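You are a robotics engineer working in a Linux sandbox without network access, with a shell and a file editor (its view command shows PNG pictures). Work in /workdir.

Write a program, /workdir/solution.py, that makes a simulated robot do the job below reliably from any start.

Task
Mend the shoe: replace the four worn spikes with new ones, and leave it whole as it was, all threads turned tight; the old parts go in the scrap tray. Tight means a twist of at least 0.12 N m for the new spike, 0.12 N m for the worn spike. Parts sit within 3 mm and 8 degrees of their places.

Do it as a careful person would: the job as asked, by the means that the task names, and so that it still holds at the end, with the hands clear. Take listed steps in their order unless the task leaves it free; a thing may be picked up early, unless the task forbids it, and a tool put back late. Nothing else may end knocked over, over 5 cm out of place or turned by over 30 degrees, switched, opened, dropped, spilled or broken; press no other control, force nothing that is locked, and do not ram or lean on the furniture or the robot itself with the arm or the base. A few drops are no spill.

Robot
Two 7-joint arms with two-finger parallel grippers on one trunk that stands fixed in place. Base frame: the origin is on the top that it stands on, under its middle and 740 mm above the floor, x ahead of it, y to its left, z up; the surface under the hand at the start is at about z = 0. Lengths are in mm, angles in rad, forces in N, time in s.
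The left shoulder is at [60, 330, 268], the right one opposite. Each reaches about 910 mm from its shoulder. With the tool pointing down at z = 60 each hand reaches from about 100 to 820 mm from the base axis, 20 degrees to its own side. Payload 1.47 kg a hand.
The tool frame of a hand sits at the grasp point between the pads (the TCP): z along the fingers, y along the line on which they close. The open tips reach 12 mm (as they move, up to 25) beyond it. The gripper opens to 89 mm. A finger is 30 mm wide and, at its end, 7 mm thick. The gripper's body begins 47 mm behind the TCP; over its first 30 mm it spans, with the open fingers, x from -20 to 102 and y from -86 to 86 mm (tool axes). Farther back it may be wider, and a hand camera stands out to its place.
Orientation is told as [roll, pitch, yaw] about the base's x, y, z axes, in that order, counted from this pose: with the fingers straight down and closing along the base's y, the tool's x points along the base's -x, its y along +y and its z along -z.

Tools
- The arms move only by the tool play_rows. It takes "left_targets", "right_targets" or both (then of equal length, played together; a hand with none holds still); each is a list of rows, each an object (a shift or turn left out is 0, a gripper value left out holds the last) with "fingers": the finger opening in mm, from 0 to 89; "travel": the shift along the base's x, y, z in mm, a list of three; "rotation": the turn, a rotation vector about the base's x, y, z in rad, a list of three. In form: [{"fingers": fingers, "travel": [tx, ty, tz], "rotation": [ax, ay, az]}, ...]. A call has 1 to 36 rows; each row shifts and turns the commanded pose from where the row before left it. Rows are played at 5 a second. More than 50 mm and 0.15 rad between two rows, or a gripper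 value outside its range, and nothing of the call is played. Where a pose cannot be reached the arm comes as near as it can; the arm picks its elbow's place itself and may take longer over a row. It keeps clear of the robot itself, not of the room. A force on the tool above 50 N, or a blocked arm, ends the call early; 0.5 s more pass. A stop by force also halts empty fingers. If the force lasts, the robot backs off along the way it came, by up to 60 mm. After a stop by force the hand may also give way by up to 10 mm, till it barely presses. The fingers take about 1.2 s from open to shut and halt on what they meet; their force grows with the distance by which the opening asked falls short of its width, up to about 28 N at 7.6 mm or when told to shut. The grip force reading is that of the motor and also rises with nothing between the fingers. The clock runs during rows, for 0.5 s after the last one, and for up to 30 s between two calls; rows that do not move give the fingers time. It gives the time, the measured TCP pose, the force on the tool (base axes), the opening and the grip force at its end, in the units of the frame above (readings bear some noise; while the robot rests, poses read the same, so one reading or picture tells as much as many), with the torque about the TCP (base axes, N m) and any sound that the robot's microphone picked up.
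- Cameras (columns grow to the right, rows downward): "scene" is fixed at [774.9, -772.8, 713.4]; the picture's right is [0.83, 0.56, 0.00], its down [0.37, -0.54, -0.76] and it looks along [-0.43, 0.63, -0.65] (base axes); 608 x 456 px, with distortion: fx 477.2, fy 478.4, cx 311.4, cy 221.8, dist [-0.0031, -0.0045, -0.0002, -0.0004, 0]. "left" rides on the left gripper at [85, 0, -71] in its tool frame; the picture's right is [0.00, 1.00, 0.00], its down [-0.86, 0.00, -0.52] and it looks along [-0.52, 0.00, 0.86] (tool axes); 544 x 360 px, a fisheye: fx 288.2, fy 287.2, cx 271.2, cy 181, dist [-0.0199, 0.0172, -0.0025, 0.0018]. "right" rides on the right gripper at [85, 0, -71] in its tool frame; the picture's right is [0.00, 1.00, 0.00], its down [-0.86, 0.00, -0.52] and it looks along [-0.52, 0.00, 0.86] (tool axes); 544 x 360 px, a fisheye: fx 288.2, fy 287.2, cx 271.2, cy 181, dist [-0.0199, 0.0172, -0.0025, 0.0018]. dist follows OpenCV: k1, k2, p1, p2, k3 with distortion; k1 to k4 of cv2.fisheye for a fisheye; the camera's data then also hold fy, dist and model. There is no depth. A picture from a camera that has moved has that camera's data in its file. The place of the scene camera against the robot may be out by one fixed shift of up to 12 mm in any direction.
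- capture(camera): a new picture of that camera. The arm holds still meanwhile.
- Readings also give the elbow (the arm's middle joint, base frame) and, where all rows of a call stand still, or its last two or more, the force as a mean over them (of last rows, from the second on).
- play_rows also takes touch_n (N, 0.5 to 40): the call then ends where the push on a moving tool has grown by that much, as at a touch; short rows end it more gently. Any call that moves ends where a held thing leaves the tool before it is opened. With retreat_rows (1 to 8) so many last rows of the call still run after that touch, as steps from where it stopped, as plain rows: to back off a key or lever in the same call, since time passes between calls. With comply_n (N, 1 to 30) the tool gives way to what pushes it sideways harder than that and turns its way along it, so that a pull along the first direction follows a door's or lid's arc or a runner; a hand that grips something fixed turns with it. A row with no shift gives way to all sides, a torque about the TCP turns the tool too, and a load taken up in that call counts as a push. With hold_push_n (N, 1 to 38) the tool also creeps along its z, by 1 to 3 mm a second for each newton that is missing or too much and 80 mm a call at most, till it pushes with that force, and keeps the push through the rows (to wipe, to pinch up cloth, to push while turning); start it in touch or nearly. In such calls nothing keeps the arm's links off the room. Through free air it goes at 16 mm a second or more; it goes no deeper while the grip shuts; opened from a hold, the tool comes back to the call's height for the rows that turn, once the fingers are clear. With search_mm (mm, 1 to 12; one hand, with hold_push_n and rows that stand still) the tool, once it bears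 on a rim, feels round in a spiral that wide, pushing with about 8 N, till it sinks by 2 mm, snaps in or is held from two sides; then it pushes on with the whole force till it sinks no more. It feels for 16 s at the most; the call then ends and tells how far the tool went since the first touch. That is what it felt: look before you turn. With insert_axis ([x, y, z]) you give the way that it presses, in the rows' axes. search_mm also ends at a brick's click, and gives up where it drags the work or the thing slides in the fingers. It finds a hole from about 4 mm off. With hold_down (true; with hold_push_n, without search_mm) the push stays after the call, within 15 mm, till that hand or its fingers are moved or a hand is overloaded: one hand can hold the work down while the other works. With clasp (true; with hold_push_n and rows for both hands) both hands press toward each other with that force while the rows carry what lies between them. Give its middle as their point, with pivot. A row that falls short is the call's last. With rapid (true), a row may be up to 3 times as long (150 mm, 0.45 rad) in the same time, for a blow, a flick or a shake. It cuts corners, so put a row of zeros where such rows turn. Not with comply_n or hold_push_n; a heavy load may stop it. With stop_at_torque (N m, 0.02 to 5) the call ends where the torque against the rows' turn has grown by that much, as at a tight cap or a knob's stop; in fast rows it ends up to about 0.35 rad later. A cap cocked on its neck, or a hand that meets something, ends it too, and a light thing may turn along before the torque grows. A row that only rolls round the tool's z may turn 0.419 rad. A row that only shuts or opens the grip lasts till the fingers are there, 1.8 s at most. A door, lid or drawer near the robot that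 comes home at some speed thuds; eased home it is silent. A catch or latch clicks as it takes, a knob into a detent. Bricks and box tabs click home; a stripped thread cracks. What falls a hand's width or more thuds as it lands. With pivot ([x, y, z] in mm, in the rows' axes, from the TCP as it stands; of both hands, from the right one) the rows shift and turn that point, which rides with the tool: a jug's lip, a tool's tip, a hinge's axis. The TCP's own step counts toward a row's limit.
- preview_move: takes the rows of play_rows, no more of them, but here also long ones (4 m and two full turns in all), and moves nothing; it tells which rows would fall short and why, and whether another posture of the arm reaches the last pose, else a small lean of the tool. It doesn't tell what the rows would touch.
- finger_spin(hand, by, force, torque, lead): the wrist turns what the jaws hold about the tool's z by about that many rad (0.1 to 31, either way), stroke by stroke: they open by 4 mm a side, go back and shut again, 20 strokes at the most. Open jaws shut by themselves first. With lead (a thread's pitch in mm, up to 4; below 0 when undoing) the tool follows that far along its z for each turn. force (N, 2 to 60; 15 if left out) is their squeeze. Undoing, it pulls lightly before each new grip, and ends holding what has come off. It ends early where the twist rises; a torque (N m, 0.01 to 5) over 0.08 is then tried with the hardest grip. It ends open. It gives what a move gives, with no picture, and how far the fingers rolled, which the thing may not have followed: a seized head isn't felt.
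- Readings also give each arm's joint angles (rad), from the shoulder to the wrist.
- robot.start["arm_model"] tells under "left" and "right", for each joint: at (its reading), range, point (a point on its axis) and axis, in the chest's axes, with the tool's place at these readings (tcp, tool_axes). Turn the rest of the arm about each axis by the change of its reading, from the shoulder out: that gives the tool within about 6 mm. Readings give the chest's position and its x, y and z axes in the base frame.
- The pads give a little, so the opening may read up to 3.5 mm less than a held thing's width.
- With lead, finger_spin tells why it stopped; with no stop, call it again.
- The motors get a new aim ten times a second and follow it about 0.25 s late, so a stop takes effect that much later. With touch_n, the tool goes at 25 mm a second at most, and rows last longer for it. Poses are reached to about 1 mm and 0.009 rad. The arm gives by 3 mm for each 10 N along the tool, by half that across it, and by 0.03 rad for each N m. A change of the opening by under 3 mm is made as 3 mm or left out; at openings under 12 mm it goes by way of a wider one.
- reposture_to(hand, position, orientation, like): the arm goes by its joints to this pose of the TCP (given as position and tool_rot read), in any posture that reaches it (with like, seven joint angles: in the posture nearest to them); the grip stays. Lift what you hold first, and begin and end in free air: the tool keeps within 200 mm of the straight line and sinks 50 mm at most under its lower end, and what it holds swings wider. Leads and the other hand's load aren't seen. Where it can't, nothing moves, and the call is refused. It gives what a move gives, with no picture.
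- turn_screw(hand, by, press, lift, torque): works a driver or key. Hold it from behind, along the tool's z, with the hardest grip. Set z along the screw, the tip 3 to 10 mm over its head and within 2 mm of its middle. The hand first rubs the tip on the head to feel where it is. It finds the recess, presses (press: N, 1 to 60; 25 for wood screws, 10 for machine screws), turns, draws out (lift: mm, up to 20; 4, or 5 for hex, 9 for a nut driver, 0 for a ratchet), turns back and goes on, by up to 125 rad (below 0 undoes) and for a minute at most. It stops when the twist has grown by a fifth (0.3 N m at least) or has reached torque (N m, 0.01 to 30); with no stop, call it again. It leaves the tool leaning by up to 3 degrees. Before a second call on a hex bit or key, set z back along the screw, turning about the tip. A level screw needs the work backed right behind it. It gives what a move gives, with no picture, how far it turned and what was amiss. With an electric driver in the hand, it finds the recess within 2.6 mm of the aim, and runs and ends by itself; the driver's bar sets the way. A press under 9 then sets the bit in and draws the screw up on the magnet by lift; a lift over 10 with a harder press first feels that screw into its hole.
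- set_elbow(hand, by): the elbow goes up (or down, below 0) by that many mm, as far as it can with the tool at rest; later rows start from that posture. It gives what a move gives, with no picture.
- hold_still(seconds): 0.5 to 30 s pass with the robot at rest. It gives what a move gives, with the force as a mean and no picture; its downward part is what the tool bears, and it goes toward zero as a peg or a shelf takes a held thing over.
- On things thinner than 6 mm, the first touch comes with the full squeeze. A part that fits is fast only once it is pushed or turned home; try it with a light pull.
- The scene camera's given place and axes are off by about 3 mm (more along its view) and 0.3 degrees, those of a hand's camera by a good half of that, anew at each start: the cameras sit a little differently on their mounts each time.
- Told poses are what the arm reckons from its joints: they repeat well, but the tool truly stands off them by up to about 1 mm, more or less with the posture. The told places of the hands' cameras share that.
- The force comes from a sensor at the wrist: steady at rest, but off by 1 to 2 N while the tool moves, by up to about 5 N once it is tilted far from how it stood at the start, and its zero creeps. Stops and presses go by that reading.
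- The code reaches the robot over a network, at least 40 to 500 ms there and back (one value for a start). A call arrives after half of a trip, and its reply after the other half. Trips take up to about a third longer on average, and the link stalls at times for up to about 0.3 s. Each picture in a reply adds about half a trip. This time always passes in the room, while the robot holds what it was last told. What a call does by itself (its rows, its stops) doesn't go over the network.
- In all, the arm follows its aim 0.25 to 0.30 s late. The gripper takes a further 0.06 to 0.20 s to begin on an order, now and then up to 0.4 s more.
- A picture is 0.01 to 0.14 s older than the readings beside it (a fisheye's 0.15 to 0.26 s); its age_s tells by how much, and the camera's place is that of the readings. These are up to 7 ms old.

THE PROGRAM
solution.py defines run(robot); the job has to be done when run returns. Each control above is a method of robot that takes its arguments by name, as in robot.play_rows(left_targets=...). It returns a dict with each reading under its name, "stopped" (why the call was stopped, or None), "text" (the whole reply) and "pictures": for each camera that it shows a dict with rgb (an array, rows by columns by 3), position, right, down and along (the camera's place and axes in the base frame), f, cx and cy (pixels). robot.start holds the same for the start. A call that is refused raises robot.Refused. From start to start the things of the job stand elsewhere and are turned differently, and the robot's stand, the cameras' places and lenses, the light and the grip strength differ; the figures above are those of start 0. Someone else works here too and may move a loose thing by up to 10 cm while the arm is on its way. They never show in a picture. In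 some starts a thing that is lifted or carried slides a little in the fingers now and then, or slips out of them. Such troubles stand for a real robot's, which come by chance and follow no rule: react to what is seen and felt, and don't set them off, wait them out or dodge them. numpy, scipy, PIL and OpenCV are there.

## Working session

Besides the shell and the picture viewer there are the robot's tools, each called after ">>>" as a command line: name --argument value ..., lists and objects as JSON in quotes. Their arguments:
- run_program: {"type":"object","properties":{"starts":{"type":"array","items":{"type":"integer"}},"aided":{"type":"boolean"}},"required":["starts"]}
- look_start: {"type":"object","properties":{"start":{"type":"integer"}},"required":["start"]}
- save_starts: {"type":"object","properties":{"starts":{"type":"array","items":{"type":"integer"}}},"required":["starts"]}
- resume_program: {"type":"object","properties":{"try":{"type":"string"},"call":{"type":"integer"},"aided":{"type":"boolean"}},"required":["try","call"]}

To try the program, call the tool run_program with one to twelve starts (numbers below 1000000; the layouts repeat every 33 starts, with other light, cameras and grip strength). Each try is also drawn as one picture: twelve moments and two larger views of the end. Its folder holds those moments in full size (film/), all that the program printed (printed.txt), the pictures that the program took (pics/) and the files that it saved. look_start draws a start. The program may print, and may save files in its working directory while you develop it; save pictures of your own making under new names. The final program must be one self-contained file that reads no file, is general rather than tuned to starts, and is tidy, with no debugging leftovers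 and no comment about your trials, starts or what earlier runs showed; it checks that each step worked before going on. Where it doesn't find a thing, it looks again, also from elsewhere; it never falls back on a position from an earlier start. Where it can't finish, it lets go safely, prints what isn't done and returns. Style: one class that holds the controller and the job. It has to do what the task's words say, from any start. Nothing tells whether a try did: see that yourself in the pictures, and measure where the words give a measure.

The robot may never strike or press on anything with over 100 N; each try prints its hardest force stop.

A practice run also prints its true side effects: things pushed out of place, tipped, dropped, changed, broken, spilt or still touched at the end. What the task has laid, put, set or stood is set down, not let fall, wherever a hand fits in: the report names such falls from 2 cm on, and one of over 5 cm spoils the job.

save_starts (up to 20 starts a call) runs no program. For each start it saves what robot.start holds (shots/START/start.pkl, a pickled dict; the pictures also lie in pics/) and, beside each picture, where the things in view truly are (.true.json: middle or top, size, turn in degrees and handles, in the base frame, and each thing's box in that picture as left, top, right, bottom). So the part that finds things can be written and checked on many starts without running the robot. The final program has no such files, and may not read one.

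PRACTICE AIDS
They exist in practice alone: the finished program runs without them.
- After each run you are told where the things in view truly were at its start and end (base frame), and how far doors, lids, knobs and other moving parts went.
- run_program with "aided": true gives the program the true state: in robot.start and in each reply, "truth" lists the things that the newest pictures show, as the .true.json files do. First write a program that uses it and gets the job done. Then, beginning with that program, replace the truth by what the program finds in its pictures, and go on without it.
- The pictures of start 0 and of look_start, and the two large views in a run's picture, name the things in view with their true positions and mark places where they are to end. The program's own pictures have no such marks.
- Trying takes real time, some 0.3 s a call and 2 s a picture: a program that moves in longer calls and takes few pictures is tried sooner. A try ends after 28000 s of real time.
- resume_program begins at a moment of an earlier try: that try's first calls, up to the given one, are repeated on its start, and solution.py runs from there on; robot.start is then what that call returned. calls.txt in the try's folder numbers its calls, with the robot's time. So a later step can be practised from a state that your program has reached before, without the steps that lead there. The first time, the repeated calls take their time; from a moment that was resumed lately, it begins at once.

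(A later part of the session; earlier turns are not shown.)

```bash
cd /workdir; cat src/c_class.py
```

```text
class Cobbler:
    """The controller and the job."""

    def __init__(self, robot):
        self.robot, self.readings = robot, robot.start
        self.arms = {hand: model_arm(robot.start, hand) for hand in HANDS}
        self.hand_balls = hand_balls(OPEN)
        self.random = np.random.default_rng(0)
        self.hand = None            # the hand at work; the other one is parked
        self.parking = {}           # hand -> joint angles
        self.trail = {hand: [] for hand in HANDS}  # the postures through which each arm last travelled
        self.knocks = 0             # each one makes the arms keep farther off things on their way
        self.upward = False         # whether the tool comes from straight above, or else along the fingers
        self.held = None            # the spike in the hand: its kind and its pose in the tool frame
        self.shoe = None            # pose of the shoe
        self.sightings = []         # of spikes in their sockets, to place the shoe and the cameras
        self.corrections = {camera: np.eye(4) for camera in ("scene", *HANDS)}
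        self.seen = {}              # socket -> what the pictures last showed in it
        self.state = {}             # socket -> "sound", "worn", "empty", "started", "amiss" or "tight"
        self.worn = []              # the sockets that held worn spikes
        self.able = {}              # socket -> the hands that can work on it
        self.boxes = {"tray": None, "block": None}
        self.box_patches = {"tray": [], "block": []}  # the best views of each where it now stands
        self.loose = {"new": [], "worn": []}
        self.scrapped = []          # where worn spikes lie in the tray
        self.target = None          # where the spike lies that the hand is after
        self.last_place = None      # where a spike last left the hand
        self.turned = Counter()     # socket -> how far its new spike has been screwed in
        self.tries, self.failures = Counter(), Counter()  # by the step's name
        self.checked = False        # whether the work has been looked over since the last step
        self.missed = []            # places where a spike was not got
        self.variety = 0.05         # scatter on the prices, so that a step that failed is tried another way

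    # ------------------------------------------------------------------------------------------ the room

    def joints(self, hand):
        return np.array(self.readings[hand + "_joint angles"])

    def tool(self, hand=None):
        hand = hand or self.hand
        turn = Rotation.from_euler("xyz", self.readings[hand + "_tool_rot"]).as_rotvec()
        return pose_at(self.readings[hand + "_position"], turn) @ FINGERS_DOWN

    def socket_at(self, socket, height=SEATED):
        return carry(self.shoe, (*SOCKETS[socket], height))

    def box_solid(self, kind, top=None):
        length, width, height = TRAY_SIZE if kind == "tray" else BLOCK_SIZE
        if self.boxes[kind] is None:
            return np.empty((0, 8))
        return placed([(0, 0, 0, length / 2, width / 2, 0, 0, top or height)], self.boxes[kind])

    def solids(self):
        """All that the arms have to stay off, but for the bench, the mast and each other."""
        solids = [STAND, [(*arm.shoulder[:2], 0, 0, 0, 64, 0, 14) for arm in self.arms.values()],
                  placed([*SHOE, *FOOT_PLATE, *KEEP_OUT], self.shoe), self.box_solid("block"),
                  placed([(x, y, 0, 0, 0, SPIKE_RADIUS, SOLE, SEATED + 7) for x, y in SOCKETS], self.shoe),
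                  self.box_solid("tray", TRAY_FLOOR)]
        if self.boxes["tray"] is not None:
            length, width, height = TRAY_SIZE[0] / 2 - 3, TRAY_SIZE[1] / 2 - 3, TRAY_SIZE[2]
            walls = [wall for side in (1, -1) for wall in ((side * length, 0, 0, 0, width, 4, 0, height),
                                                           (0, side * width, 0, length, 0, 4, 0, height))]
            solids.append(placed(walls, self.boxes["tray"]))
        solids += [[(x, y, 0, 0, 0, SPIKE_RADIUS, 0, round(z) + 8)] for x, y, z in self.loose["new"]
                   if self.target is None or distance(self.target, (x, y, z)) > 15]
        return np.concatenate(solids)

    def floors(self, point):
        """The heights at which a thing can rest at this spot, from the top down."""
        under = np.concatenate([placed([*SHOE, *FOOT_PLATE], self.shoe), self.box_solid("block"),
                                self.box_solid("tray", TRAY_FLOOR)])
        return sorted({0.0} | {solid[7] for solid in under if outline_distance(point, solid) < 0}, reverse=True)

    def on_bench(self, points, border=0):
        return outline_distance(points, placed(BENCH, self.shoe)[0]) < -border

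    def model_fingers(self, opening):
        self.hand_balls = hand_balls(opening)
        for arm in self.arms.values():
            arm.centres[arm.link == 7, :3] = carry(arm.tool, self.hand_balls[:, :3])

    def balls(self, hand, joints):
        arm = self.arms[hand]
        return np.c_[ball_centres(arm, joints[None])[0], arm.radius]

    def other_arm(self, hand):
        """The mast, and the other arm as it will stand while this hand works."""
        other = HANDS[hand == "left"]
        joints = self.parking.get(other) if other == self.hand else None
        return np.concatenate([MAST, self.balls(other, self.joints(other) if joints is None else joints)])

    def spare(self, centres, radius, margin, robot_balls, travelling):
        """The least room that rows of balls have beyond their margins; on the way, margins are wider."""
        room = np.minimum(solid_distance(centres, self.solids()), centres[..., 2] - 28 * travelling) - radius
        own = ball_distance(centres, robot_balls) - radius
        if travelling:
            return np.minimum(room - np.maximum(margin, 12), own - 37).min(-1)
        return np.minimum((room - margin) * np.where(margin < 4, 6, 1), own - 17).min(-1)

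    def hand_spare(self, poses, travelling=False):
        centres = self.hand_balls[:, :3] @ poses[:, :3, :3].swapaxes(1, 2) + poses[:, None, :3, 3]
        posts = [self.balls(hand, self.joints(hand))[self.arms[hand].link == 0] for hand in HANDS]
        return self.spare(centres, self.hand_balls[:, 3], self.hand_balls[:, 4], np.concatenate([MAST, *posts]), travelling)

    def arm_spare(self, hand, joints, travelling=False):
        """Room to spare in rows of postures: from the room, the robot itself and the joints' ends."""
        arm = self.arms[hand]
        centres = ball_centres(arm, joints).astype(np.float32)
        some, (a, b) = arm.link >= 2, arm.pairs
        return np.min([
            self.spare(centres[:, some], arm.radius[some], arm.margin[some], self.other_arm(hand), travelling),
            (distance(centres[:, a], centres[:, b]) - arm.gaps).min(1),
            120 * (np.minimum(joints - arm.limits[0], arm.limits[1] - joints).min(1) - 0.12),
            60 * (elbow_rise(arm, joints) + 0.1),
            950 - centres[..., 2].max(1)], axis=0)

    def link_room(self, joints):
        """How far the working arm's links, whose touch the wrist can't feel, are from all else."""
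        arm = self.arms[self.hand]
        some = (arm.link >= 2) & (arm.link <= 6)
        centres = ball_centres(arm, joints)[:, some]
        room = np.min([solid_distance(centres, self.solids()), centres[..., 2],
                       ball_distance(centres, self.other_arm(self.hand)) - 3], axis=0)
        return (room - arm.radius[some]).min(1)

    # ------------------------------------------------------------------------------------------ planning

    def plan(self, options, hands, approach=True):
        """Postures for the options, cheapest first; hands maps hands to prices.

        An option has a tool pose and a price, and may list the poses that the tool then goes through.
        With approach, the tool has to come to its pose out of free air, along the fingers or from above.
        """
        if not options:
            return []
        spare = self.hand_spare(np.array([option.pose for option in options]), not approach)
        extras = crowding(spare) + self.variety * self.random.random(len(spare))
        options = [amended(option, upward=upward, price=option.price + extra + 0.3 * upward)
                   for option, room, extra in zip(options, spare, extras) if room >= 0
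                   for upward in (False, True) if not upward or approach and option.pose[2, 2] > -0.95]
        options.sort(key=lambda option: option.price)
        plans = []
        for first in range(0, len(options), 24):
            batch = options[first:first + 24]
            for hand, extra in hands.items():
                extra += 1.5 * (hand != self.hand)
                if not plans or min(plan.price for plan in plans) > batch[0].price + extra + 1.0:
                    plans += [amended(batch[row], hand=hand, entry=entry, price=batch[row].price + extra + price)
                              for row, entry, price in zip(*self.postures(hand, batch, approach))]
        return sorted(plans, key=lambda plan: plan.price)

    def postures(self, hand, options, approach):
        """Indices of the options that suit the hand, the postures in free air to start from, and their prices."""
        arm, present = self.arms[hand], self.joints(hand)
        paths = np.array([[option.pose, *getattr(option, "then", ())] for option in options])
        poses, upward = paths[:, 0], np.array([option.upward for option in options])
        seeds = seed_postures(arm, poses, present)
        index = np.repeat(np.arange(len(poses)), seeds.shape[1])
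        joints, reached = reach(arm, seeds.reshape(-1, 7), poses[index], 22)
        joints = wrapped(joints)
        kept = reached & np.all((joints > arm.limits[0]) & (joints < arm.limits[1]), axis=1)
        if not kept.any():
            return (), (), ()
        index, joints = index[kept], joints[kept]
        spare = self.arm_spare(hand, joints, not approach)

        def follow(joints, rows, goals):
            moved, reached = reach(arm, joints[rows], goals, 2)
            smooth = np.abs(moved - joints[rows])[:, :6].max(1) < 0.2
            spare[rows] = np.minimum(spare[rows], np.where(reached & smooth, self.arm_spare(hand, moved), -1))
            joints[rows] = moved

        onward = joints.copy()
        for step in range(1, paths.shape[1]):
            rows = np.flatnonzero(spare >= 0)
            if len(rows):
                follow(onward, rows, paths[index[rows], step])
        confined = np.full(len(index), approach)
        for back in range(20, 221, 20):
            rows = np.flatnonzero((spare >= 0) & confined)
            if len(rows):
                follow(joints, rows, drawn_back(poses[index[rows]], back, upward[index[rows]]))
                if back >= HOVER:
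                    confined[rows] = self.arm_spare(hand, joints[rows], True) < (6 if back < 140 else 0)
        kept = (spare >= 0) & ~confined
        return index[kept], joints[kept], crowding(spare[kept]) + 0.3 * joint_way(present, joints[kept])

    def route(self, goal, wanted):
        """Postures through which the working arm gets to the goal with the wanted room to spare, or None.

        Trees of free moves grow from both ends till they meet; near a tight end less room will do.
        """
        hand, limits = self.hand, self.arms[self.hand].limits
        ends = np.array([self.joints(hand), goal])
        at_ends = self.arm_spare(hand, ends, True) - 2

        def advance(a, b):
            """b if the move is free, else the last roomy posture on the way."""
            way = np.linspace(a, b, int(np.abs(b - a) @ LEVERS / 25) + 2)
            needed = np.minimum(wanted, (at_ends + 0.06 * np.abs(way[:, None] - ends) @ LEVERS).min(1))
            best = a
            for part in np.array_split(np.arange(len(way)), len(way) // 24 + 1):
                for index, surplus in zip(part, self.arm_spare(hand, way[part], True) - needed[part]):
                    if surplus < 0:
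                        return best
                    best = way[index] if surplus > 4 else best
            return b

        def grow(tree, toward):
            chain = tree[np.argmin(joint_way(np.array([chain[-1] for chain in tree]), toward))]
            tree.append(chain + [advance(chain[-1], toward)])
            return tree[-1]

        def aims():
            yield goal
            for posture in self.trail[hand][::-1]:
                yield from (posture, posture)
            for spread in (0.25, 0.5, 0.8, 1.2, 0.5, 1.2):
                some = ends[0] + self.random.uniform(-0.2, 1.2, (500, 1)) * (goal - ends[0])
                some = some + self.random.normal(0, spread, some.shape)
                some = some[np.all((some > limits[0]) & (some < limits[1]), axis=1)]
                if self.held and spread < 1:  # a spike is carried low over the bench where that can be done
                    places = tool_poses(self.arms[hand], some)[:, :3, 3]
                    some = some[(places[:, 2] < 300) & self.on_bench(places, 60)]
                yield from some[self.arm_spare(hand, some, True) > wanted + 8][:50] if len(some) else ()

        trees = [[ends[0]]], [[ends[1]]]
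        for turn, aim in enumerate(aims()):
            one = grow(trees[turn % 2], aim)
            other = grow(trees[1 - turn % 2], one[-1])
            if other[-1] is one[-1]:
                chain, stops = other + one[::-1] if turn % 2 else one + other[::-1], []
                while len(chain) > 1:
                    skip = next(k for k in range(len(chain) - 1, 0, -1) if k == 1 or advance(chain[0], chain[k]) is chain[k])
                    chain = chain[skip:]
                    stops.append(chain[0])
                return stops
        return None

    # -------------------------------------------------------------------------------------------- moving

    def take_readings(self, readings):
        self.readings = readings
        if self.held and readings[self.hand + "_grip_width"] < 17:
            self.held, self.last_place = None, self.tool()[:3, 3] * (1, 1, 0) + STEM_END * UP
            raise RuntimeError("the spike has slipped out of the fingers")

    def play(self, rows, all_the_way=True, **feel):
        """Play rows; tells whether they ended on the touch or twist asked for, and raises on any other stop."""
        if rows[-1].get("fingers"):
            self.held = None
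        self.take_readings(self.robot.play_rows(**{self.hand + "_targets": rows}, **feel))
        stopped = self.readings["stopped"]
        if stopped and not feel.keys() & {"touch_n", "stop_at_torque", "search_mm"}:
            raise RuntimeError(stopped)
        if all_the_way and "out of reach" in self.readings["text"]:
            raise RuntimeError("the arm fell short")
        return bool(stopped)

    def rows_to(self, goal, step):
        shift, turn = difference(goal, self.tool())
        count = int(max(np.linalg.norm(shift) / step, np.linalg.norm(turn) / 0.14)) + 1
        return [{"travel": (shift / count).tolist(), "rotation": (turn / count).tolist()}] * count

    def move(self, goal, exact=False):
        """Warily straight to a pose, unless that would swing the arm into something."""
        rows = self.rows_to(goal, 10)
        pose, track = self.tool(), [self.joints(self.hand)[None]]
        for row in rows:
            pose = pose_at(pose[:3, 3] + row["travel"], row["rotation"]) @ shifted(pose, -pose[:3, 3])
            track.append(reach(self.arms[self.hand], track[-1], pose[None], 2)[0])
        room = self.link_room(np.concatenate(track))
        if room.min() < min(7, room[0] - 1):
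            raise RuntimeError("the arm has no room for a move")
        if self.play(rows, touch_n=WARY):
            raise RuntimeError("the hand met something on its way")
        if exact and distance(self.tool()[:3, 3], goal[:3, 3]) > 1.1:
            self.play(self.rows_to(goal, 10))

    def feel_toward(self, goal, expected, force=3.0):
        """Slowly to a pose; tells whether the tool met something first.

        A touch that comes farther from the pose than expected counts only if it comes again at the same place.
        """
        left = np.inf
        while self.play(self.rows_to(goal, 1.5), touch_n=force):
            before, left = left, distance(self.tool()[:3, 3], goal[:3, 3])
            if left <= expected or left > before - 0.8:
                return True
        return False

    def twist(self, angle, per_row, **feel):
        """Turn the tool about the vertical, rising or sinking with the thread."""
        count = int(np.ceil(abs(angle) / per_row))
        row = {"rotation": [0, 0, angle / count], "travel": [0, 0, angle / count * PITCH / (2 * np.pi)]}
        return self.play([row] * count, **feel)

    def shut(self):
        self.play([{"fingers": 0}])
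        if not 20 < self.readings[self.hand + "_grip_width"] < 29:
            raise RuntimeError("the fingers didn't close on a spike's rim")

    def release(self):
        self.model_fingers(OPEN)
        self.play([{"fingers": OPEN}])

    def backed(self, pose, distance):
        return drawn_back(pose, distance, self.upward)

    def withdraw(self):
        """Draw the tool back into free air, the way it came."""
        start, joints, way = self.tool(), self.joints(self.hand)[None], 0
        while way < 220 and self.arm_spare(self.hand, joints, True)[0] < 6:
            joints, reached = reach(self.arms[self.hand], joints, self.backed(start, way + 20)[None], 3)
            if not reached[0] or way >= 20 and self.link_room(joints)[0] < 7:
                break
            if way >= HOVER and self.hand_spare(self.backed(start, way + 20)[None])[0] < 0:
                break
            way += 20
        for _ in range(2 if way else 0):  # the first stop may only be the end of a push
            if not self.play(self.rows_to(self.backed(start, way), 10), all_the_way=False, touch_n=WARY):
                return

    def reposture(self, posture):
        pose = tool_poses(self.arms[self.hand], posture[None])[0]
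        angles = Rotation.from_matrix((pose @ FINGERS_DOWN)[:3, :3]).as_euler("xyz")
        self.take_readings(self.robot.reposture_to(hand=self.hand, position=pose[:3, 3].tolist(),
                                                   orientation=angles.tolist(), like=posture.tolist()))
        return self.readings["stopped"]

    def swing(self, goal):
        """By the joints to a posture, in legs that keep the tool near a straight line; tells whether it got there."""
        arm = self.arms[self.hand]
        legs = [(self.joints(self.hand), goal)]
        while legs:
            start, end = legs.pop()
            way = tool_poses(arm, np.linspace(start, end, 15))[:, :3, 3]
            bulge, sag = distance(way, np.linspace(way[0], way[-1], 15)).max(), way[[0, -1], 2].min() - way[:, 2].min()
            if bulge > 110 or sag > 25:
                legs += [((start + end) / 2, end), (start, (start + end) / 2)]
                continue
            try:
                stopped = self.reposture(end)
            except self.robot.Refused:
                return False
            if stopped:
                self.knocks += 1
                self.reposture(start)
                raise RuntimeError(stopped)
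            if distance(*ball_centres(arm, np.array([self.joints(self.hand), end]))).max() > 45:
                return False
        return True

    def travel(self, goals):
        """Take the working arm to the first of some postures to which there is a way; returns its index."""
        distinct = []
        for index, goal in enumerate(goals):
            if len(distinct) < 4 and all(joint_way(goals[other], goal) > 0.5 for other in distinct):
                distinct.append(index)
        for wanted, index in product(sorted({12 + 30 * min(self.knocks, 2), 12, 2}, reverse=True), distinct):
            start, stops = self.joints(self.hand), self.route(goals[index], wanted)
            if stops is not None and all(self.swing(stop) for stop in stops):
                self.trail[self.hand] = [start, *stops]
                return index
        raise RuntimeError("there is no free way for the arm")

    def go(self, plans):
        """Take up the best plan: change hands if need be, and bring the arm to where the approach begins."""
        if not plans:
            raise RuntimeError("no hand can get there")
        if plans[0].hand != self.hand:
            self.park()
            self.hand = plans[0].hand
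        plans = [plan for plan in plans if plan.hand == self.hand]
        plan = plans[self.travel([plan.entry for plan in plans])]
        self.upward = plan.upward
        return plan

    def park(self):
        """Fold the working arm away from the shoe and from the other arm, as far as the room allows."""
        hand, present = self.hand, self.joints(self.hand)
        arm, other = self.arms[hand], self.arms[HANDS[hand == "left"]]
        base, lean, upper, elbow = self.random.uniform((-2.7, -0.7, -1.0, 1.2), (2.7, 0.6, 1.0, 2.6), (2500, 4)).T
        postures = np.transpose([base, lean, upper, elbow, 0 * base, np.clip(np.pi - elbow - lean, 0.5, 2.2),
                                 0 * base + np.clip(present[6], -2.5, 2.5)])
        spare = self.arm_spare(hand, postures, True)
        postures, spare = postures[spare > 8], spare[spare > 8]
        centres = ball_centres(arm, postures)
        busy = np.concatenate([carry(self.shoe, [(x, 0, 0) for x in (-350, -150, 50, 200)]), [other.shoulder]])
        nearness = np.maximum(0, 1 - distance(centres[:, :, None, :2], busy[:, :2]).min(2) / 550)
        sockets = carry(self.shoe, np.c_[SOCKETS, np.zeros(len(SOCKETS))])
        beside = (distance(centres[:, :, None, :2], sockets[:, :2]).min(2) - arm.radius)[:, arm.link > 0].min(1)
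        prices = (25 * (nearness ** 2).mean(1) + 30 * crowding(beside / 3) + 0.45 * joint_way(present, postures)
                  + crowding(spare / 3) / 2
                  + np.maximum(0, 300 - tool_poses(arm, postures)[:, 2, 3]) / 50)
        self.travel(postures[np.argsort(prices)])
        self.parking[hand] = self.joints(hand)

    def free_hands(self):
        return {self.hand: 0} if self.held else dict.fromkeys(HANDS, 0)
```

```bash
cd /workdir; cat src/e_job.py
```

```text
    # ------------------------------------------------------------------------------------------ handling

    def fetch(self, kind, hands):
        """Find a loose spike and pick it up."""
        self.search(lambda: self.loose[kind], f"a loose {kind} spike")
        here = self.tool()[:3, 3] if self.last_place is None else self.last_place
        misses = lambda point: sum(distance(point, place) < 30 for place in self.missed)
        near = min(self.loose[kind], key=lambda point: 400 * misses(point) + 600 * (self.floors(point)[0] == TRAY_FLOOR)
                   + 10 * point[2] + distance(point, here))
        self.missed.append(near)
        views = [self.look_at(near, hands={hand: price / 2 for hand, price in hands.items()})]
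        spike = self.locate(kind, near, views)
        while len(views) < 3 and (spike.misfit > 0.13 or len(views) < 2 and tilt(spike.pose) > 0.2):
            views.append(self.look_at(spike.pose[:3, 3], unlike=views))
            spike = self.locate(kind, spike.pose[:3, 3], views)
        for socket, state in self.state.items():
            if state == "empty" and distance(spike.pose[:3, 3], self.socket_at(socket)) < 8 and tilt(spike.pose) < 0.3:
                self.state[socket] = "worn" if kind == "worn" else "amiss"  # it fell in, and the thread may hold it
                return self.forget(kind, spike.pose[:3, 3])
        for _ in range(3):
            if spike.misfit > 0.35:
                self.forget(kind, spike.pose[:3, 3])
                raise RuntimeError("what lies there doesn't look like a spike")
            self.target = spike.pose[:3, 3]
            plans = self.plan(grips(kind, spike.pose, spike.floor), hands)
            if not plans or misses(near) % 3 == 0:
                return self.shove(kind, spike)
            plan = self.go(plans)
            self.move(self.backed(plan.pose, HOVER))
            views = views[-2:] + [self.look()]
            before, spike = spike.pose, self.locate(kind, spike.pose[:3, 3], views)
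            grip = shifted(plan.pose, spike.pose[:3, 3] - before[:3, 3])
            agreed = distance(spike.pose[:3, 3], before[:3, 3]) < 6 and distance(spike.pose[:3, 2], before[:3, 2]) < 0.3
            if agreed and spike.misfit < 0.35 and self.hand_spare(grip[None])[0] > -8:
                self.pick_up(kind, spike.pose, grip)
                self.missed.pop()
                return
            self.withdraw()
        raise RuntimeError("the views of the spike don't agree")

    def forget(self, kind, place):
        self.loose[kind] = [point for point in self.loose[kind] if distance(point, place) > 10]

    def pick_up(self, kind, spike, grip):
        self.move(self.backed(grip, 20), exact=True)
        if self.feel_toward(grip, 1.5, 5) and distance(self.tool()[:3, 3], grip[:3, 3]) > 1.5:
            raise RuntimeError("a finger met something beside the spike")
        self.shut()
        inside = np.linalg.inv(self.tool()) @ spike
        inside[1, 3] = 0
        self.held, self.last_place = Record(kind=kind, inside=inside), None
        self.forget(kind, spike[:3, 3])
        self.withdraw()
        if distance(self.tool()[:3, 3], grip[:3, 3]) < 8:
            self.release()
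            raise RuntimeError("the spike is stuck")
        if kind == "new":
            self.look_in_hand()

    def ways_out(self, spike):
        """Shifts by which a spike can slide, for each of 24 directions, priced by the room to grip it afterwards."""
        centre, solids = spike.pose[:3, 3], self.solids()
        kerbs = solids[(solids[:, 7] > spike.floor + 1) & (solids[:, 6] < spike.floor + 15)]
        standing = pose_at((*centre[:2], spike.floor + STEM_END))
        poses = np.array([grip.pose for grip in grips("new", standing, spike.floor)])
        ways = [[] for _ in range(24)]
        for side, length in product(range(24), (20, 35, 50)):
            way = length * direction(side * np.pi / 12)
            track = np.linspace(centre, centre + way, 10)
            clear = np.min([outline_distance(track, kerb) for kerb in kerbs], axis=0)
            if (clear.min() > min(clear[0], SPIKE_RADIUS) - 3 and self.on_bench(track[-1], 40)
                    and spike.floor in self.floors(track[-1])):
                share = np.clip(self.hand_spare(shifted(poses, way)) / 10 + 0.2, 0, 1).mean()
                ways[side].append((way, -2 * np.log(share + 0.001)))
        return ways

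    def plan_shove(self, spike):
        ways = self.ways_out(spike)
        stands = stands_behind(np.append(spike.pose[:2, 3], spike.floor))
        self.model_fingers(0)
        spare = self.hand_spare(np.array([stand.pose for stand in stands]))
        options = [Record(pose=shifted(stand.pose, 14 * UP), way=way, price=stand.price + price + abs(skew),
                          then=[shifted(stand.pose, share * way) for share in (0, 1 / 3, 2 / 3, 1)])
                   for stand, room in zip(stands, spare) if room >= 0
                   for skew in (0, 1, -1) for way, price in ways[(stand.side + skew) % 24]]
        options = sorted(options, key=lambda option: option.price)[:20000]
        if options:
            spare = self.hand_spare(np.array([option.then[-1] for option in options]))
            options = [option for option, room in zip(options, spare) if room >= 0]
        plans = self.plan(options, self.free_hands())
        self.model_fingers(OPEN)
        return plans

    def shove(self, kind, spike):
        """Where the open fingers have no room: bring the shut ones down behind a spike and push it into the open."""
        plan = self.go(self.plan_shove(spike))
        entry, centre = self.tool(), spike.pose[:3, 3]
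        self.play([{"fingers": 0}])
        self.model_fingers(0)
        self.move(plan.pose, exact=True)
        self.feel_toward(plan.then[0], 9)
        self.play(self.rows_to(shifted(self.tool(), plan.way), 3), touch_n=12)
        self.forget(kind, centre)
        self.last_place = centre + plan.way / 2
        self.loose[kind].append(self.last_place)
        for pose in (shifted(self.tool(), 12 * UP), plan.pose, entry):
            self.move(pose)
        self.release()

    def plan_put_down(self, spots, floor):
        """Plans to set the held spike down, from 20 mm above, at one of the spots, each a point with its price."""
        options = []
        for price, pitch, height in put_downs(self.held.kind, self.held.inside)[:6]:
            for yaw in np.arange(12) * np.pi / 6:
                tool = tool_pose((0, 0, floor + height), yaw, pitch)
                ahead = (tool @ self.held.inside)[:3, 3]
                for spot, extra in spots:
                    down = shifted(tool, (spot - ahead) * (1, 1, 0))
                    options.append(Record(pose=shifted(down, 20 * UP), then=[down], price=price + extra))
        spare = self.hand_spare(np.array([option.then[0] for option in options]))
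        return self.plan([option for option, room in zip(options, spare) if room >= 0], {self.hand: 0})

    def put_down(self, plan, leeway=9):
        """Lower the held spike till it touches, at most leeway above the floor; let go, and draw back."""
        self.move(plan.pose)
        if not self.feel_toward(shifted(plan.then[0], -18 * UP), 21):
            raise RuntimeError("the spike met no floor")
        if self.tool()[2, 3] > plan.then[0][2, 3] + leeway:
            raise RuntimeError("something is in the way of the spike")
        self.last_place = (self.tool() @ self.held.inside)[:3, 3]
        if self.held.kind == "new":
            self.loose["new"].append(self.last_place)
        elif TRAY_FLOOR in self.floors(self.last_place):
            self.scrapped.append(self.last_place)
        self.release()
        self.move(plan.pose)
        self.withdraw()

    def set_aside(self, takers=HANDS):
        """Set the held spike on an open part of the bench, as upright as can be, to be gripped anew."""
        spots = carry(self.shoe, [(x, y, 0) for x in range(-500, 450, 35) for y in range(-300, 400, 35)])
        far = lambda solids: np.min([outline_distance(spots, solid) for solid in solids], axis=0)
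        tall = np.concatenate([placed([*SHOE, *KEEP_OUT], self.shoe), STAND,
                               [(*arm.shoulder[:2], 0, 0, 0, 90, 0, 0) for arm in self.arms.values()]])
        room = np.min([far(tall) - 100, 2 * (far(self.solids()) - 50), -far(placed(BENCH, self.shoe)) - 90], axis=0)
        stretch = lambda hand: np.abs(distance(spots[:, :2], self.arms[hand].shoulder[:2]) - 420)
        stretch = np.maximum(stretch(self.hand), np.min([stretch(hand) for hand in takers], axis=0))
        prices = crowding(room / 4) + (stretch / 170) ** 2 + distance(spots, self.tool()[:3, 3]) / 400
        best = [index for index in np.argsort(prices) if room[index] > 0][:10]
        self.put_down(self.go(self.plan_put_down([(spots[index], prices[index]) for index in best], 0)))

    def scrap(self):
        """Lay the held worn spike in the tray."""
        for _ in range(4):
            self.search(lambda: self.boxes["tray"] is not None, "the scrap tray")
            tray = self.boxes["tray"]
            spots = carry(tray, [(x, y, 0) for x in range(-54, 55, 18) for y in range(-32, 33, 16)])
            nearest = lambda spot: min([distance(spot[:2], other[:2]) for other in self.scrapped], default=99)
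            plans = self.plan_put_down([(spot, max(0, 45 - nearest(spot)) / 4) for spot in spots], TRAY_FLOOR)
            if not plans:
                self.set_aside([hand for hand in HANDS if hand != self.hand])
                raise RuntimeError("this hand can't get into the tray")
            plan = self.go(plans)
            self.look()
            now = self.boxes["tray"]
            if now is not None and distance(now[:3, 3], tray[:3, 3]) < 12 and self.hand_spare(plan.then[0][None])[0] > -4:
                self.put_down(plan, 14)
                self.look()
                return
        raise RuntimeError("the tray doesn't stay where it was seen")

    # ------------------------------------------------------------------------------------------ screwing

    def plan_at_socket(self, socket, sense, hands):
        """Plans to turn a spike in a socket: sense 1 undoes, -1 does up. Short strokes are the last resort."""
        place = self.socket_at(socket, SEATED + TIP - 0.5)
        poses = np.array([tool_pose(place, yaw) for yaw in np.arange(24) * np.pi / 12])

        def plans(sweep):
            angles = np.linspace(0, sweep, 8)[1:]
            stroke = [rolled(poses, angle) for angle in angles] + [shifted(rolled(poses, angle), 15 * UP) for angle in angles[::-1]]
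            return self.plan([Record(pose=pose, then=then, sweep=sweep, price=0)
                              for pose, then in zip(poses, np.swapaxes(stroke, 0, 1))], hands)

        return plans(sense * STROKE) or plans(sense * STROKE / 2)

    def over_socket(self, socket, plan, height):
        """The plan's pose, brought over the socket as it was last seen."""
        return shifted(plan.pose, self.socket_at(socket, height) - plan.pose[:3, 3])

    def roll_back(self, pose):
        """Turn the tool back to where a stroke begins."""
        angle = wrapped(heading(pose) - heading(self.tool()))
        if abs(angle) > 0.1:
            self.twist(angle, 0.3)

    def straddle(self, socket, plan):
        """Lower the open fingers round a spike till they touch the sole; returns the pose in which to grip it."""
        self.move(self.over_socket(socket, plan, SOLE + TIP + 12), exact=True)
        touched = self.feel_toward(self.over_socket(socket, plan, SOLE + TIP - 7), 7.5)
        height = self.tool()[2, 3]
        if not touched or height > SOLE + TIP + 2.5:
            raise RuntimeError("the fingers didn't come down on the sole")
        return self.over_socket(socket, plan, height + 3.5)

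    def grip_at(self, home):
        self.roll_back(home)
        if distance(self.tool()[:3, 3], home[:3, 3]) > 1:
            self.move(home, exact=True)
        self.shut()

    def leave_socket(self, plan):
        """Lift the tool clear, and draw it back turned as it came."""
        self.move(shifted(self.tool(), 12 * UP))
        self.roll_back(plan.pose)
        self.withdraw()

    def lifts_off(self):
        """Pull lightly; tells whether the gripped spike came along. If not, the pull is eased again."""
        height = self.tool()[2, 3]
        self.play([{"travel": [0, 0, 1.3]}] * 3)
        if self.tool()[2, 3] - height > 2.2 and self.readings[self.hand + "_grip_width"] > 17:
            return True
        self.play([{"travel": [0, 0, -3.9]}, {"fingers": OPEN}])
        return False

    def unscrew(self, socket, kind):
        plan = self.go(self.plan_at_socket(socket, 1, dict.fromkeys(self.able[socket], 0)))
        self.look()
        home = self.straddle(socket, plan)
        for _ in range(int(7 * np.pi / plan.sweep)):
            self.grip_at(home)
            self.twist(plan.sweep, 0.2)
            if self.lifts_off():
                self.state[socket] = "empty"
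                self.held = Record(kind=kind, inside=pose_at((0, 0, TIP - BITE - 1), (np.pi, 0, 0)))
                return self.leave_socket(plan)
        raise RuntimeError("the spike doesn't come out")

    def insert(self, socket):
        """Start the held new spike in its thread, or set it down for a better grip."""
        if self.hand not in self.able[socket] or not upright_in(self.held.inside):
            return self.set_aside(self.able[socket])
        plan = self.go(self.plan_at_socket(socket, -1, {self.hand: 0}))
        for _ in range(3):
            self.move(self.over_socket(socket, plan, SOLE + self.held.inside[2, 3] + STEM_END + 14))
            self.look_in_hand()
            if not upright_in(self.held.inside):
                break
            if self.start_thread(socket, plan):
                self.state[socket], self.turned[socket] = "started", -plan.sweep
                return self.tighten(socket, plan)
            self.move(shifted(self.tool(), 10 * UP))
            self.roll_back(plan.pose)
        self.withdraw()
        self.set_aside(self.able[socket])
        raise RuntimeError("the new spike didn't start in its thread")

    def start_thread(self, socket, plan):
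        """Feel the stem into the socket and turn it under a light push; lets go if it then holds against a pull."""
        stem = carry(plan.pose @ self.held.inside, -STEM_END * UP)
        mouth = shifted(plan.pose, self.socket_at(socket, SOLE) - stem)
        self.move(shifted(mouth, 8 * UP), exact=True)
        if not self.feel_toward(shifted(mouth, -8 * UP), 11):
            return False
        if self.tool()[2, 3] < SOLE + TIP + 0.6:  # the fingertips touch, so the spike sits too deep between them
            self.held.inside[2, 3] -= 4
            return False
        self.play([{}] * 2, hold_push_n=8, search_mm=5)
        pivot = (self.socket_at(socket) - self.tool()[:3, 3]) * (1, 1, 0)
        self.play([{"travel": [0, 0, -1.5]}])
        self.twist(plan.sweep, 0.14, pivot=(pivot * (np.linalg.norm(pivot) > 1.5)).tolist())
        self.play([{"travel": [0, 0, 1.0]}])
        return not self.lifts_off()

    def tighten(self, socket, plan=None):
        """Screw a started spike home: briskly till it is snug, then with a new grip slowly up to the full twist."""
        if plan is None:
            plan = self.go(self.plan_at_socket(socket, -1, dict.fromkeys(self.able[socket], 0)))
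            self.look()
        else:
            self.move(shifted(self.tool(), 5 * UP))
            self.roll_back(plan.pose)
        home, snug, tight = self.straddle(socket, plan), False, False
        while not tight and self.turned[socket] < 7 * np.pi:
            self.grip_at(home)
            begun = heading(self.tool())
            if snug:
                tight, snug = self.twist(-0.9, 0.03, stop_at_torque=TIGHT), False
            else:
                snug = self.twist(plan.sweep, 0.14, stop_at_torque=SNUG)
            self.turned[socket] += wrapped(begun - heading(self.tool()))
            self.release()
        self.state[socket] = "tight" if tight and self.turned[socket] > LEAST_TURN else "amiss"
        self.leave_socket(plan)
        if self.state[socket] == "amiss":
            raise RuntimeError("the new spike jams early" if tight else "the new spike turns and doesn't get tight")

    # ------------------------------------------------------------------------------------------- the job

    def find_shoe(self):
        """Place the shoe by the pattern of its spikes; if it is hidden, turn the hands' cameras round."""
        views = [read_picture(camera, picture, np.eye(4)) for camera, picture in self.robot.start["pictures"].items()]
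        for self.hand in HANDS * 4:
            score, shoe = max((match_sole(view) for view in views), key=lambda match: match[0])
            if score > 5.5:
                self.shoe = shoe
                for view in views:
                    self.study(view)
                return
            arm = self.arms[self.hand]
            self.play([{"rotation": [0, 0, -np.copysign(0.2, arm.axes[6, 2] * arm.at[6])]}] * 5)
            views = [self.capture(self.hand), self.capture("scene")]
        raise RuntimeError("the shoe is nowhere to be seen")

    def inspect_sole(self, hands, least):
        """Look at the sole from several sides, till a spike has been seen in each socket that should hold one."""
        self.seen, views = {}, []
        filled = [socket for socket in range(len(SOCKETS)) if self.state.get(socket) != "empty"]
        while len(views) < 6:
            unseen = [socket for socket in filled if socket not in self.seen]
            if len(views) >= least and not unseen:
                break
            middle = np.mean([self.socket_at(socket) for socket in unseen or filled], axis=0)
            views.append(self.look_at(middle, unlike=views, ranges=(230, 280), hands=hands))

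    def prepare(self):
        if self.shoe is None:
            self.find_shoe()
        for self.hand in HANDS:
            self.release()
            self.park()
        for socket in range(len(SOCKETS)):
            self.able[socket] = [hand for hand in HANDS
                                 if self.plan_at_socket(socket, 1, {hand: 0}) and self.plan_at_socket(socket, -1, {hand: 0})]
        lead = max(HANDS, key=lambda hand: (sum(hand in hands for hands in self.able.values()),
                                            -abs(distance(self.socket_at(3)[:2], self.arms[hand].shoulder[:2]) - 430)))
        self.inspect_sole({lead: 0}, 3)
        if len(self.seen) < len(SOCKETS):
            raise RuntimeError("some of the shoe's spikes can't be made out")
        self.state = {socket: "worn" if kind == "worn" else "sound" for socket, kind in sorted(self.seen.items())}
        self.worn = [socket for socket, state in self.state.items() if state == "worn"]

    def strays(self):
        """How many worn spikes are out of the shoe, and neither in the hand nor known to be in the tray."""
        out = sum(self.state[socket] != "worn" for socket in self.worn)
        return max(0, out - len(self.scrapped) - bool(self.held and self.held.kind == "worn"))

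    def recover_stray(self):
        self.search(lambda: self.loose["worn"] or not self.strays(), "a worn spike")
        if self.strays():
            self.fetch("worn", self.free_hands())

    def check(self):
        """Look over the tray and the sole, and take the hand clear."""
        if self.boxes["tray"] is not None:
            self.look_at(self.boxes["tray"][:3, 3], ranges=(270, 340))
        self.inspect_sole(self.free_hands(), 1)
        self.park()
        self.checked = True

    def steps(self):
        """What can be done now, most urgent first: (name, action, how often it may be tried)."""
        sockets = lambda wanted: [socket for socket, state in self.state.items() if state == wanted]
        if not self.state:
            yield "getting ready", self.prepare, 3
        elif self.held and self.held.kind == "worn":
            yield f"laying worn spike {len(self.scrapped) + 1} in the tray", self.scrap, 8
        elif self.held:
            for socket in sockets("empty"):
                yield f"starting a new spike in socket {socket + 1}", partial(self.insert, socket), 14
        else:
            for socket in sockets("started"):
                yield f"tightening the spike in socket {socket + 1}", partial(self.tighten, socket), 4
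            for socket in sockets("amiss"):
                yield f"taking the new spike out of socket {socket + 1}", partial(self.unscrew, socket, "new"), 3
            if self.strays():
                yield f"finding worn spike {len(self.scrapped) + 1}", self.recover_stray, 6
            for socket in sockets("empty"):
                hands = {hand: 2.5 * (hand not in self.able[socket]) for hand in HANDS}
                yield f"fetching a new spike for socket {socket + 1}", partial(self.fetch, "new", hands), 16
            for socket in sockets("worn"):
                yield f"unscrewing the worn spike in socket {socket + 1}", partial(self.unscrew, socket, "worn"), 4
        if self.held:
            yield "setting the spike down", self.set_aside, 6
        elif self.state and not self.checked:
            yield "checking the work", self.check, 4

    def attempt(self, name, action):
        print(f"{name.capitalize()}.")
        self.variety = min(0.05 + 0.6 * self.failures[name] + 0.2 * max(0, self.tries[name] - 3), 2)
        self.tries[name] += 1
        self.checked = False
        try:
            action()
        except (RuntimeError, self.robot.Refused) as trouble:
            print(f"  That failed: {trouble}.")
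            self.failures[name] += 1
            self.back_off()
        self.target = None

    def back_off(self):
        """After a failure: let go of what is fast, draw back, and see how things stand."""
        for _ in range(2 if self.shoe is not None else 0):
            try:
                if not self.held:
                    self.release()
                self.withdraw()
                self.look("scene")
                self.look()
                return
            except (RuntimeError, self.robot.Refused) as trouble:
                print(f"  While backing off: {trouble}.")

    def report(self):
        left = [f"socket {socket + 1} is {state}" for socket, state in self.state.items() if state not in ("tight", "sound")]
        left += [f"no new spike is seen in socket {socket + 1}" for socket, state in self.state.items()
                 if state == "tight" and self.seen.get(socket) != "new"]
        left += [f"{self.strays()} worn spike(s) not seen in the tray"] if self.strays() else []
        left += [] if self.state else ["the shoe was not inspected"]
        print("Not done: " + "; ".join(left) + "." if left else
              f"Done: {len(self.worn)} spikes replaced and tight, the worn ones are in the tray.")

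    def work(self):
        while step := next((step for step in self.steps() if self.tries[step[0]] < step[2]), None):
            self.attempt(*step[:2])
        self.report()


def run(robot):
    Cobbler(robot).work()
```

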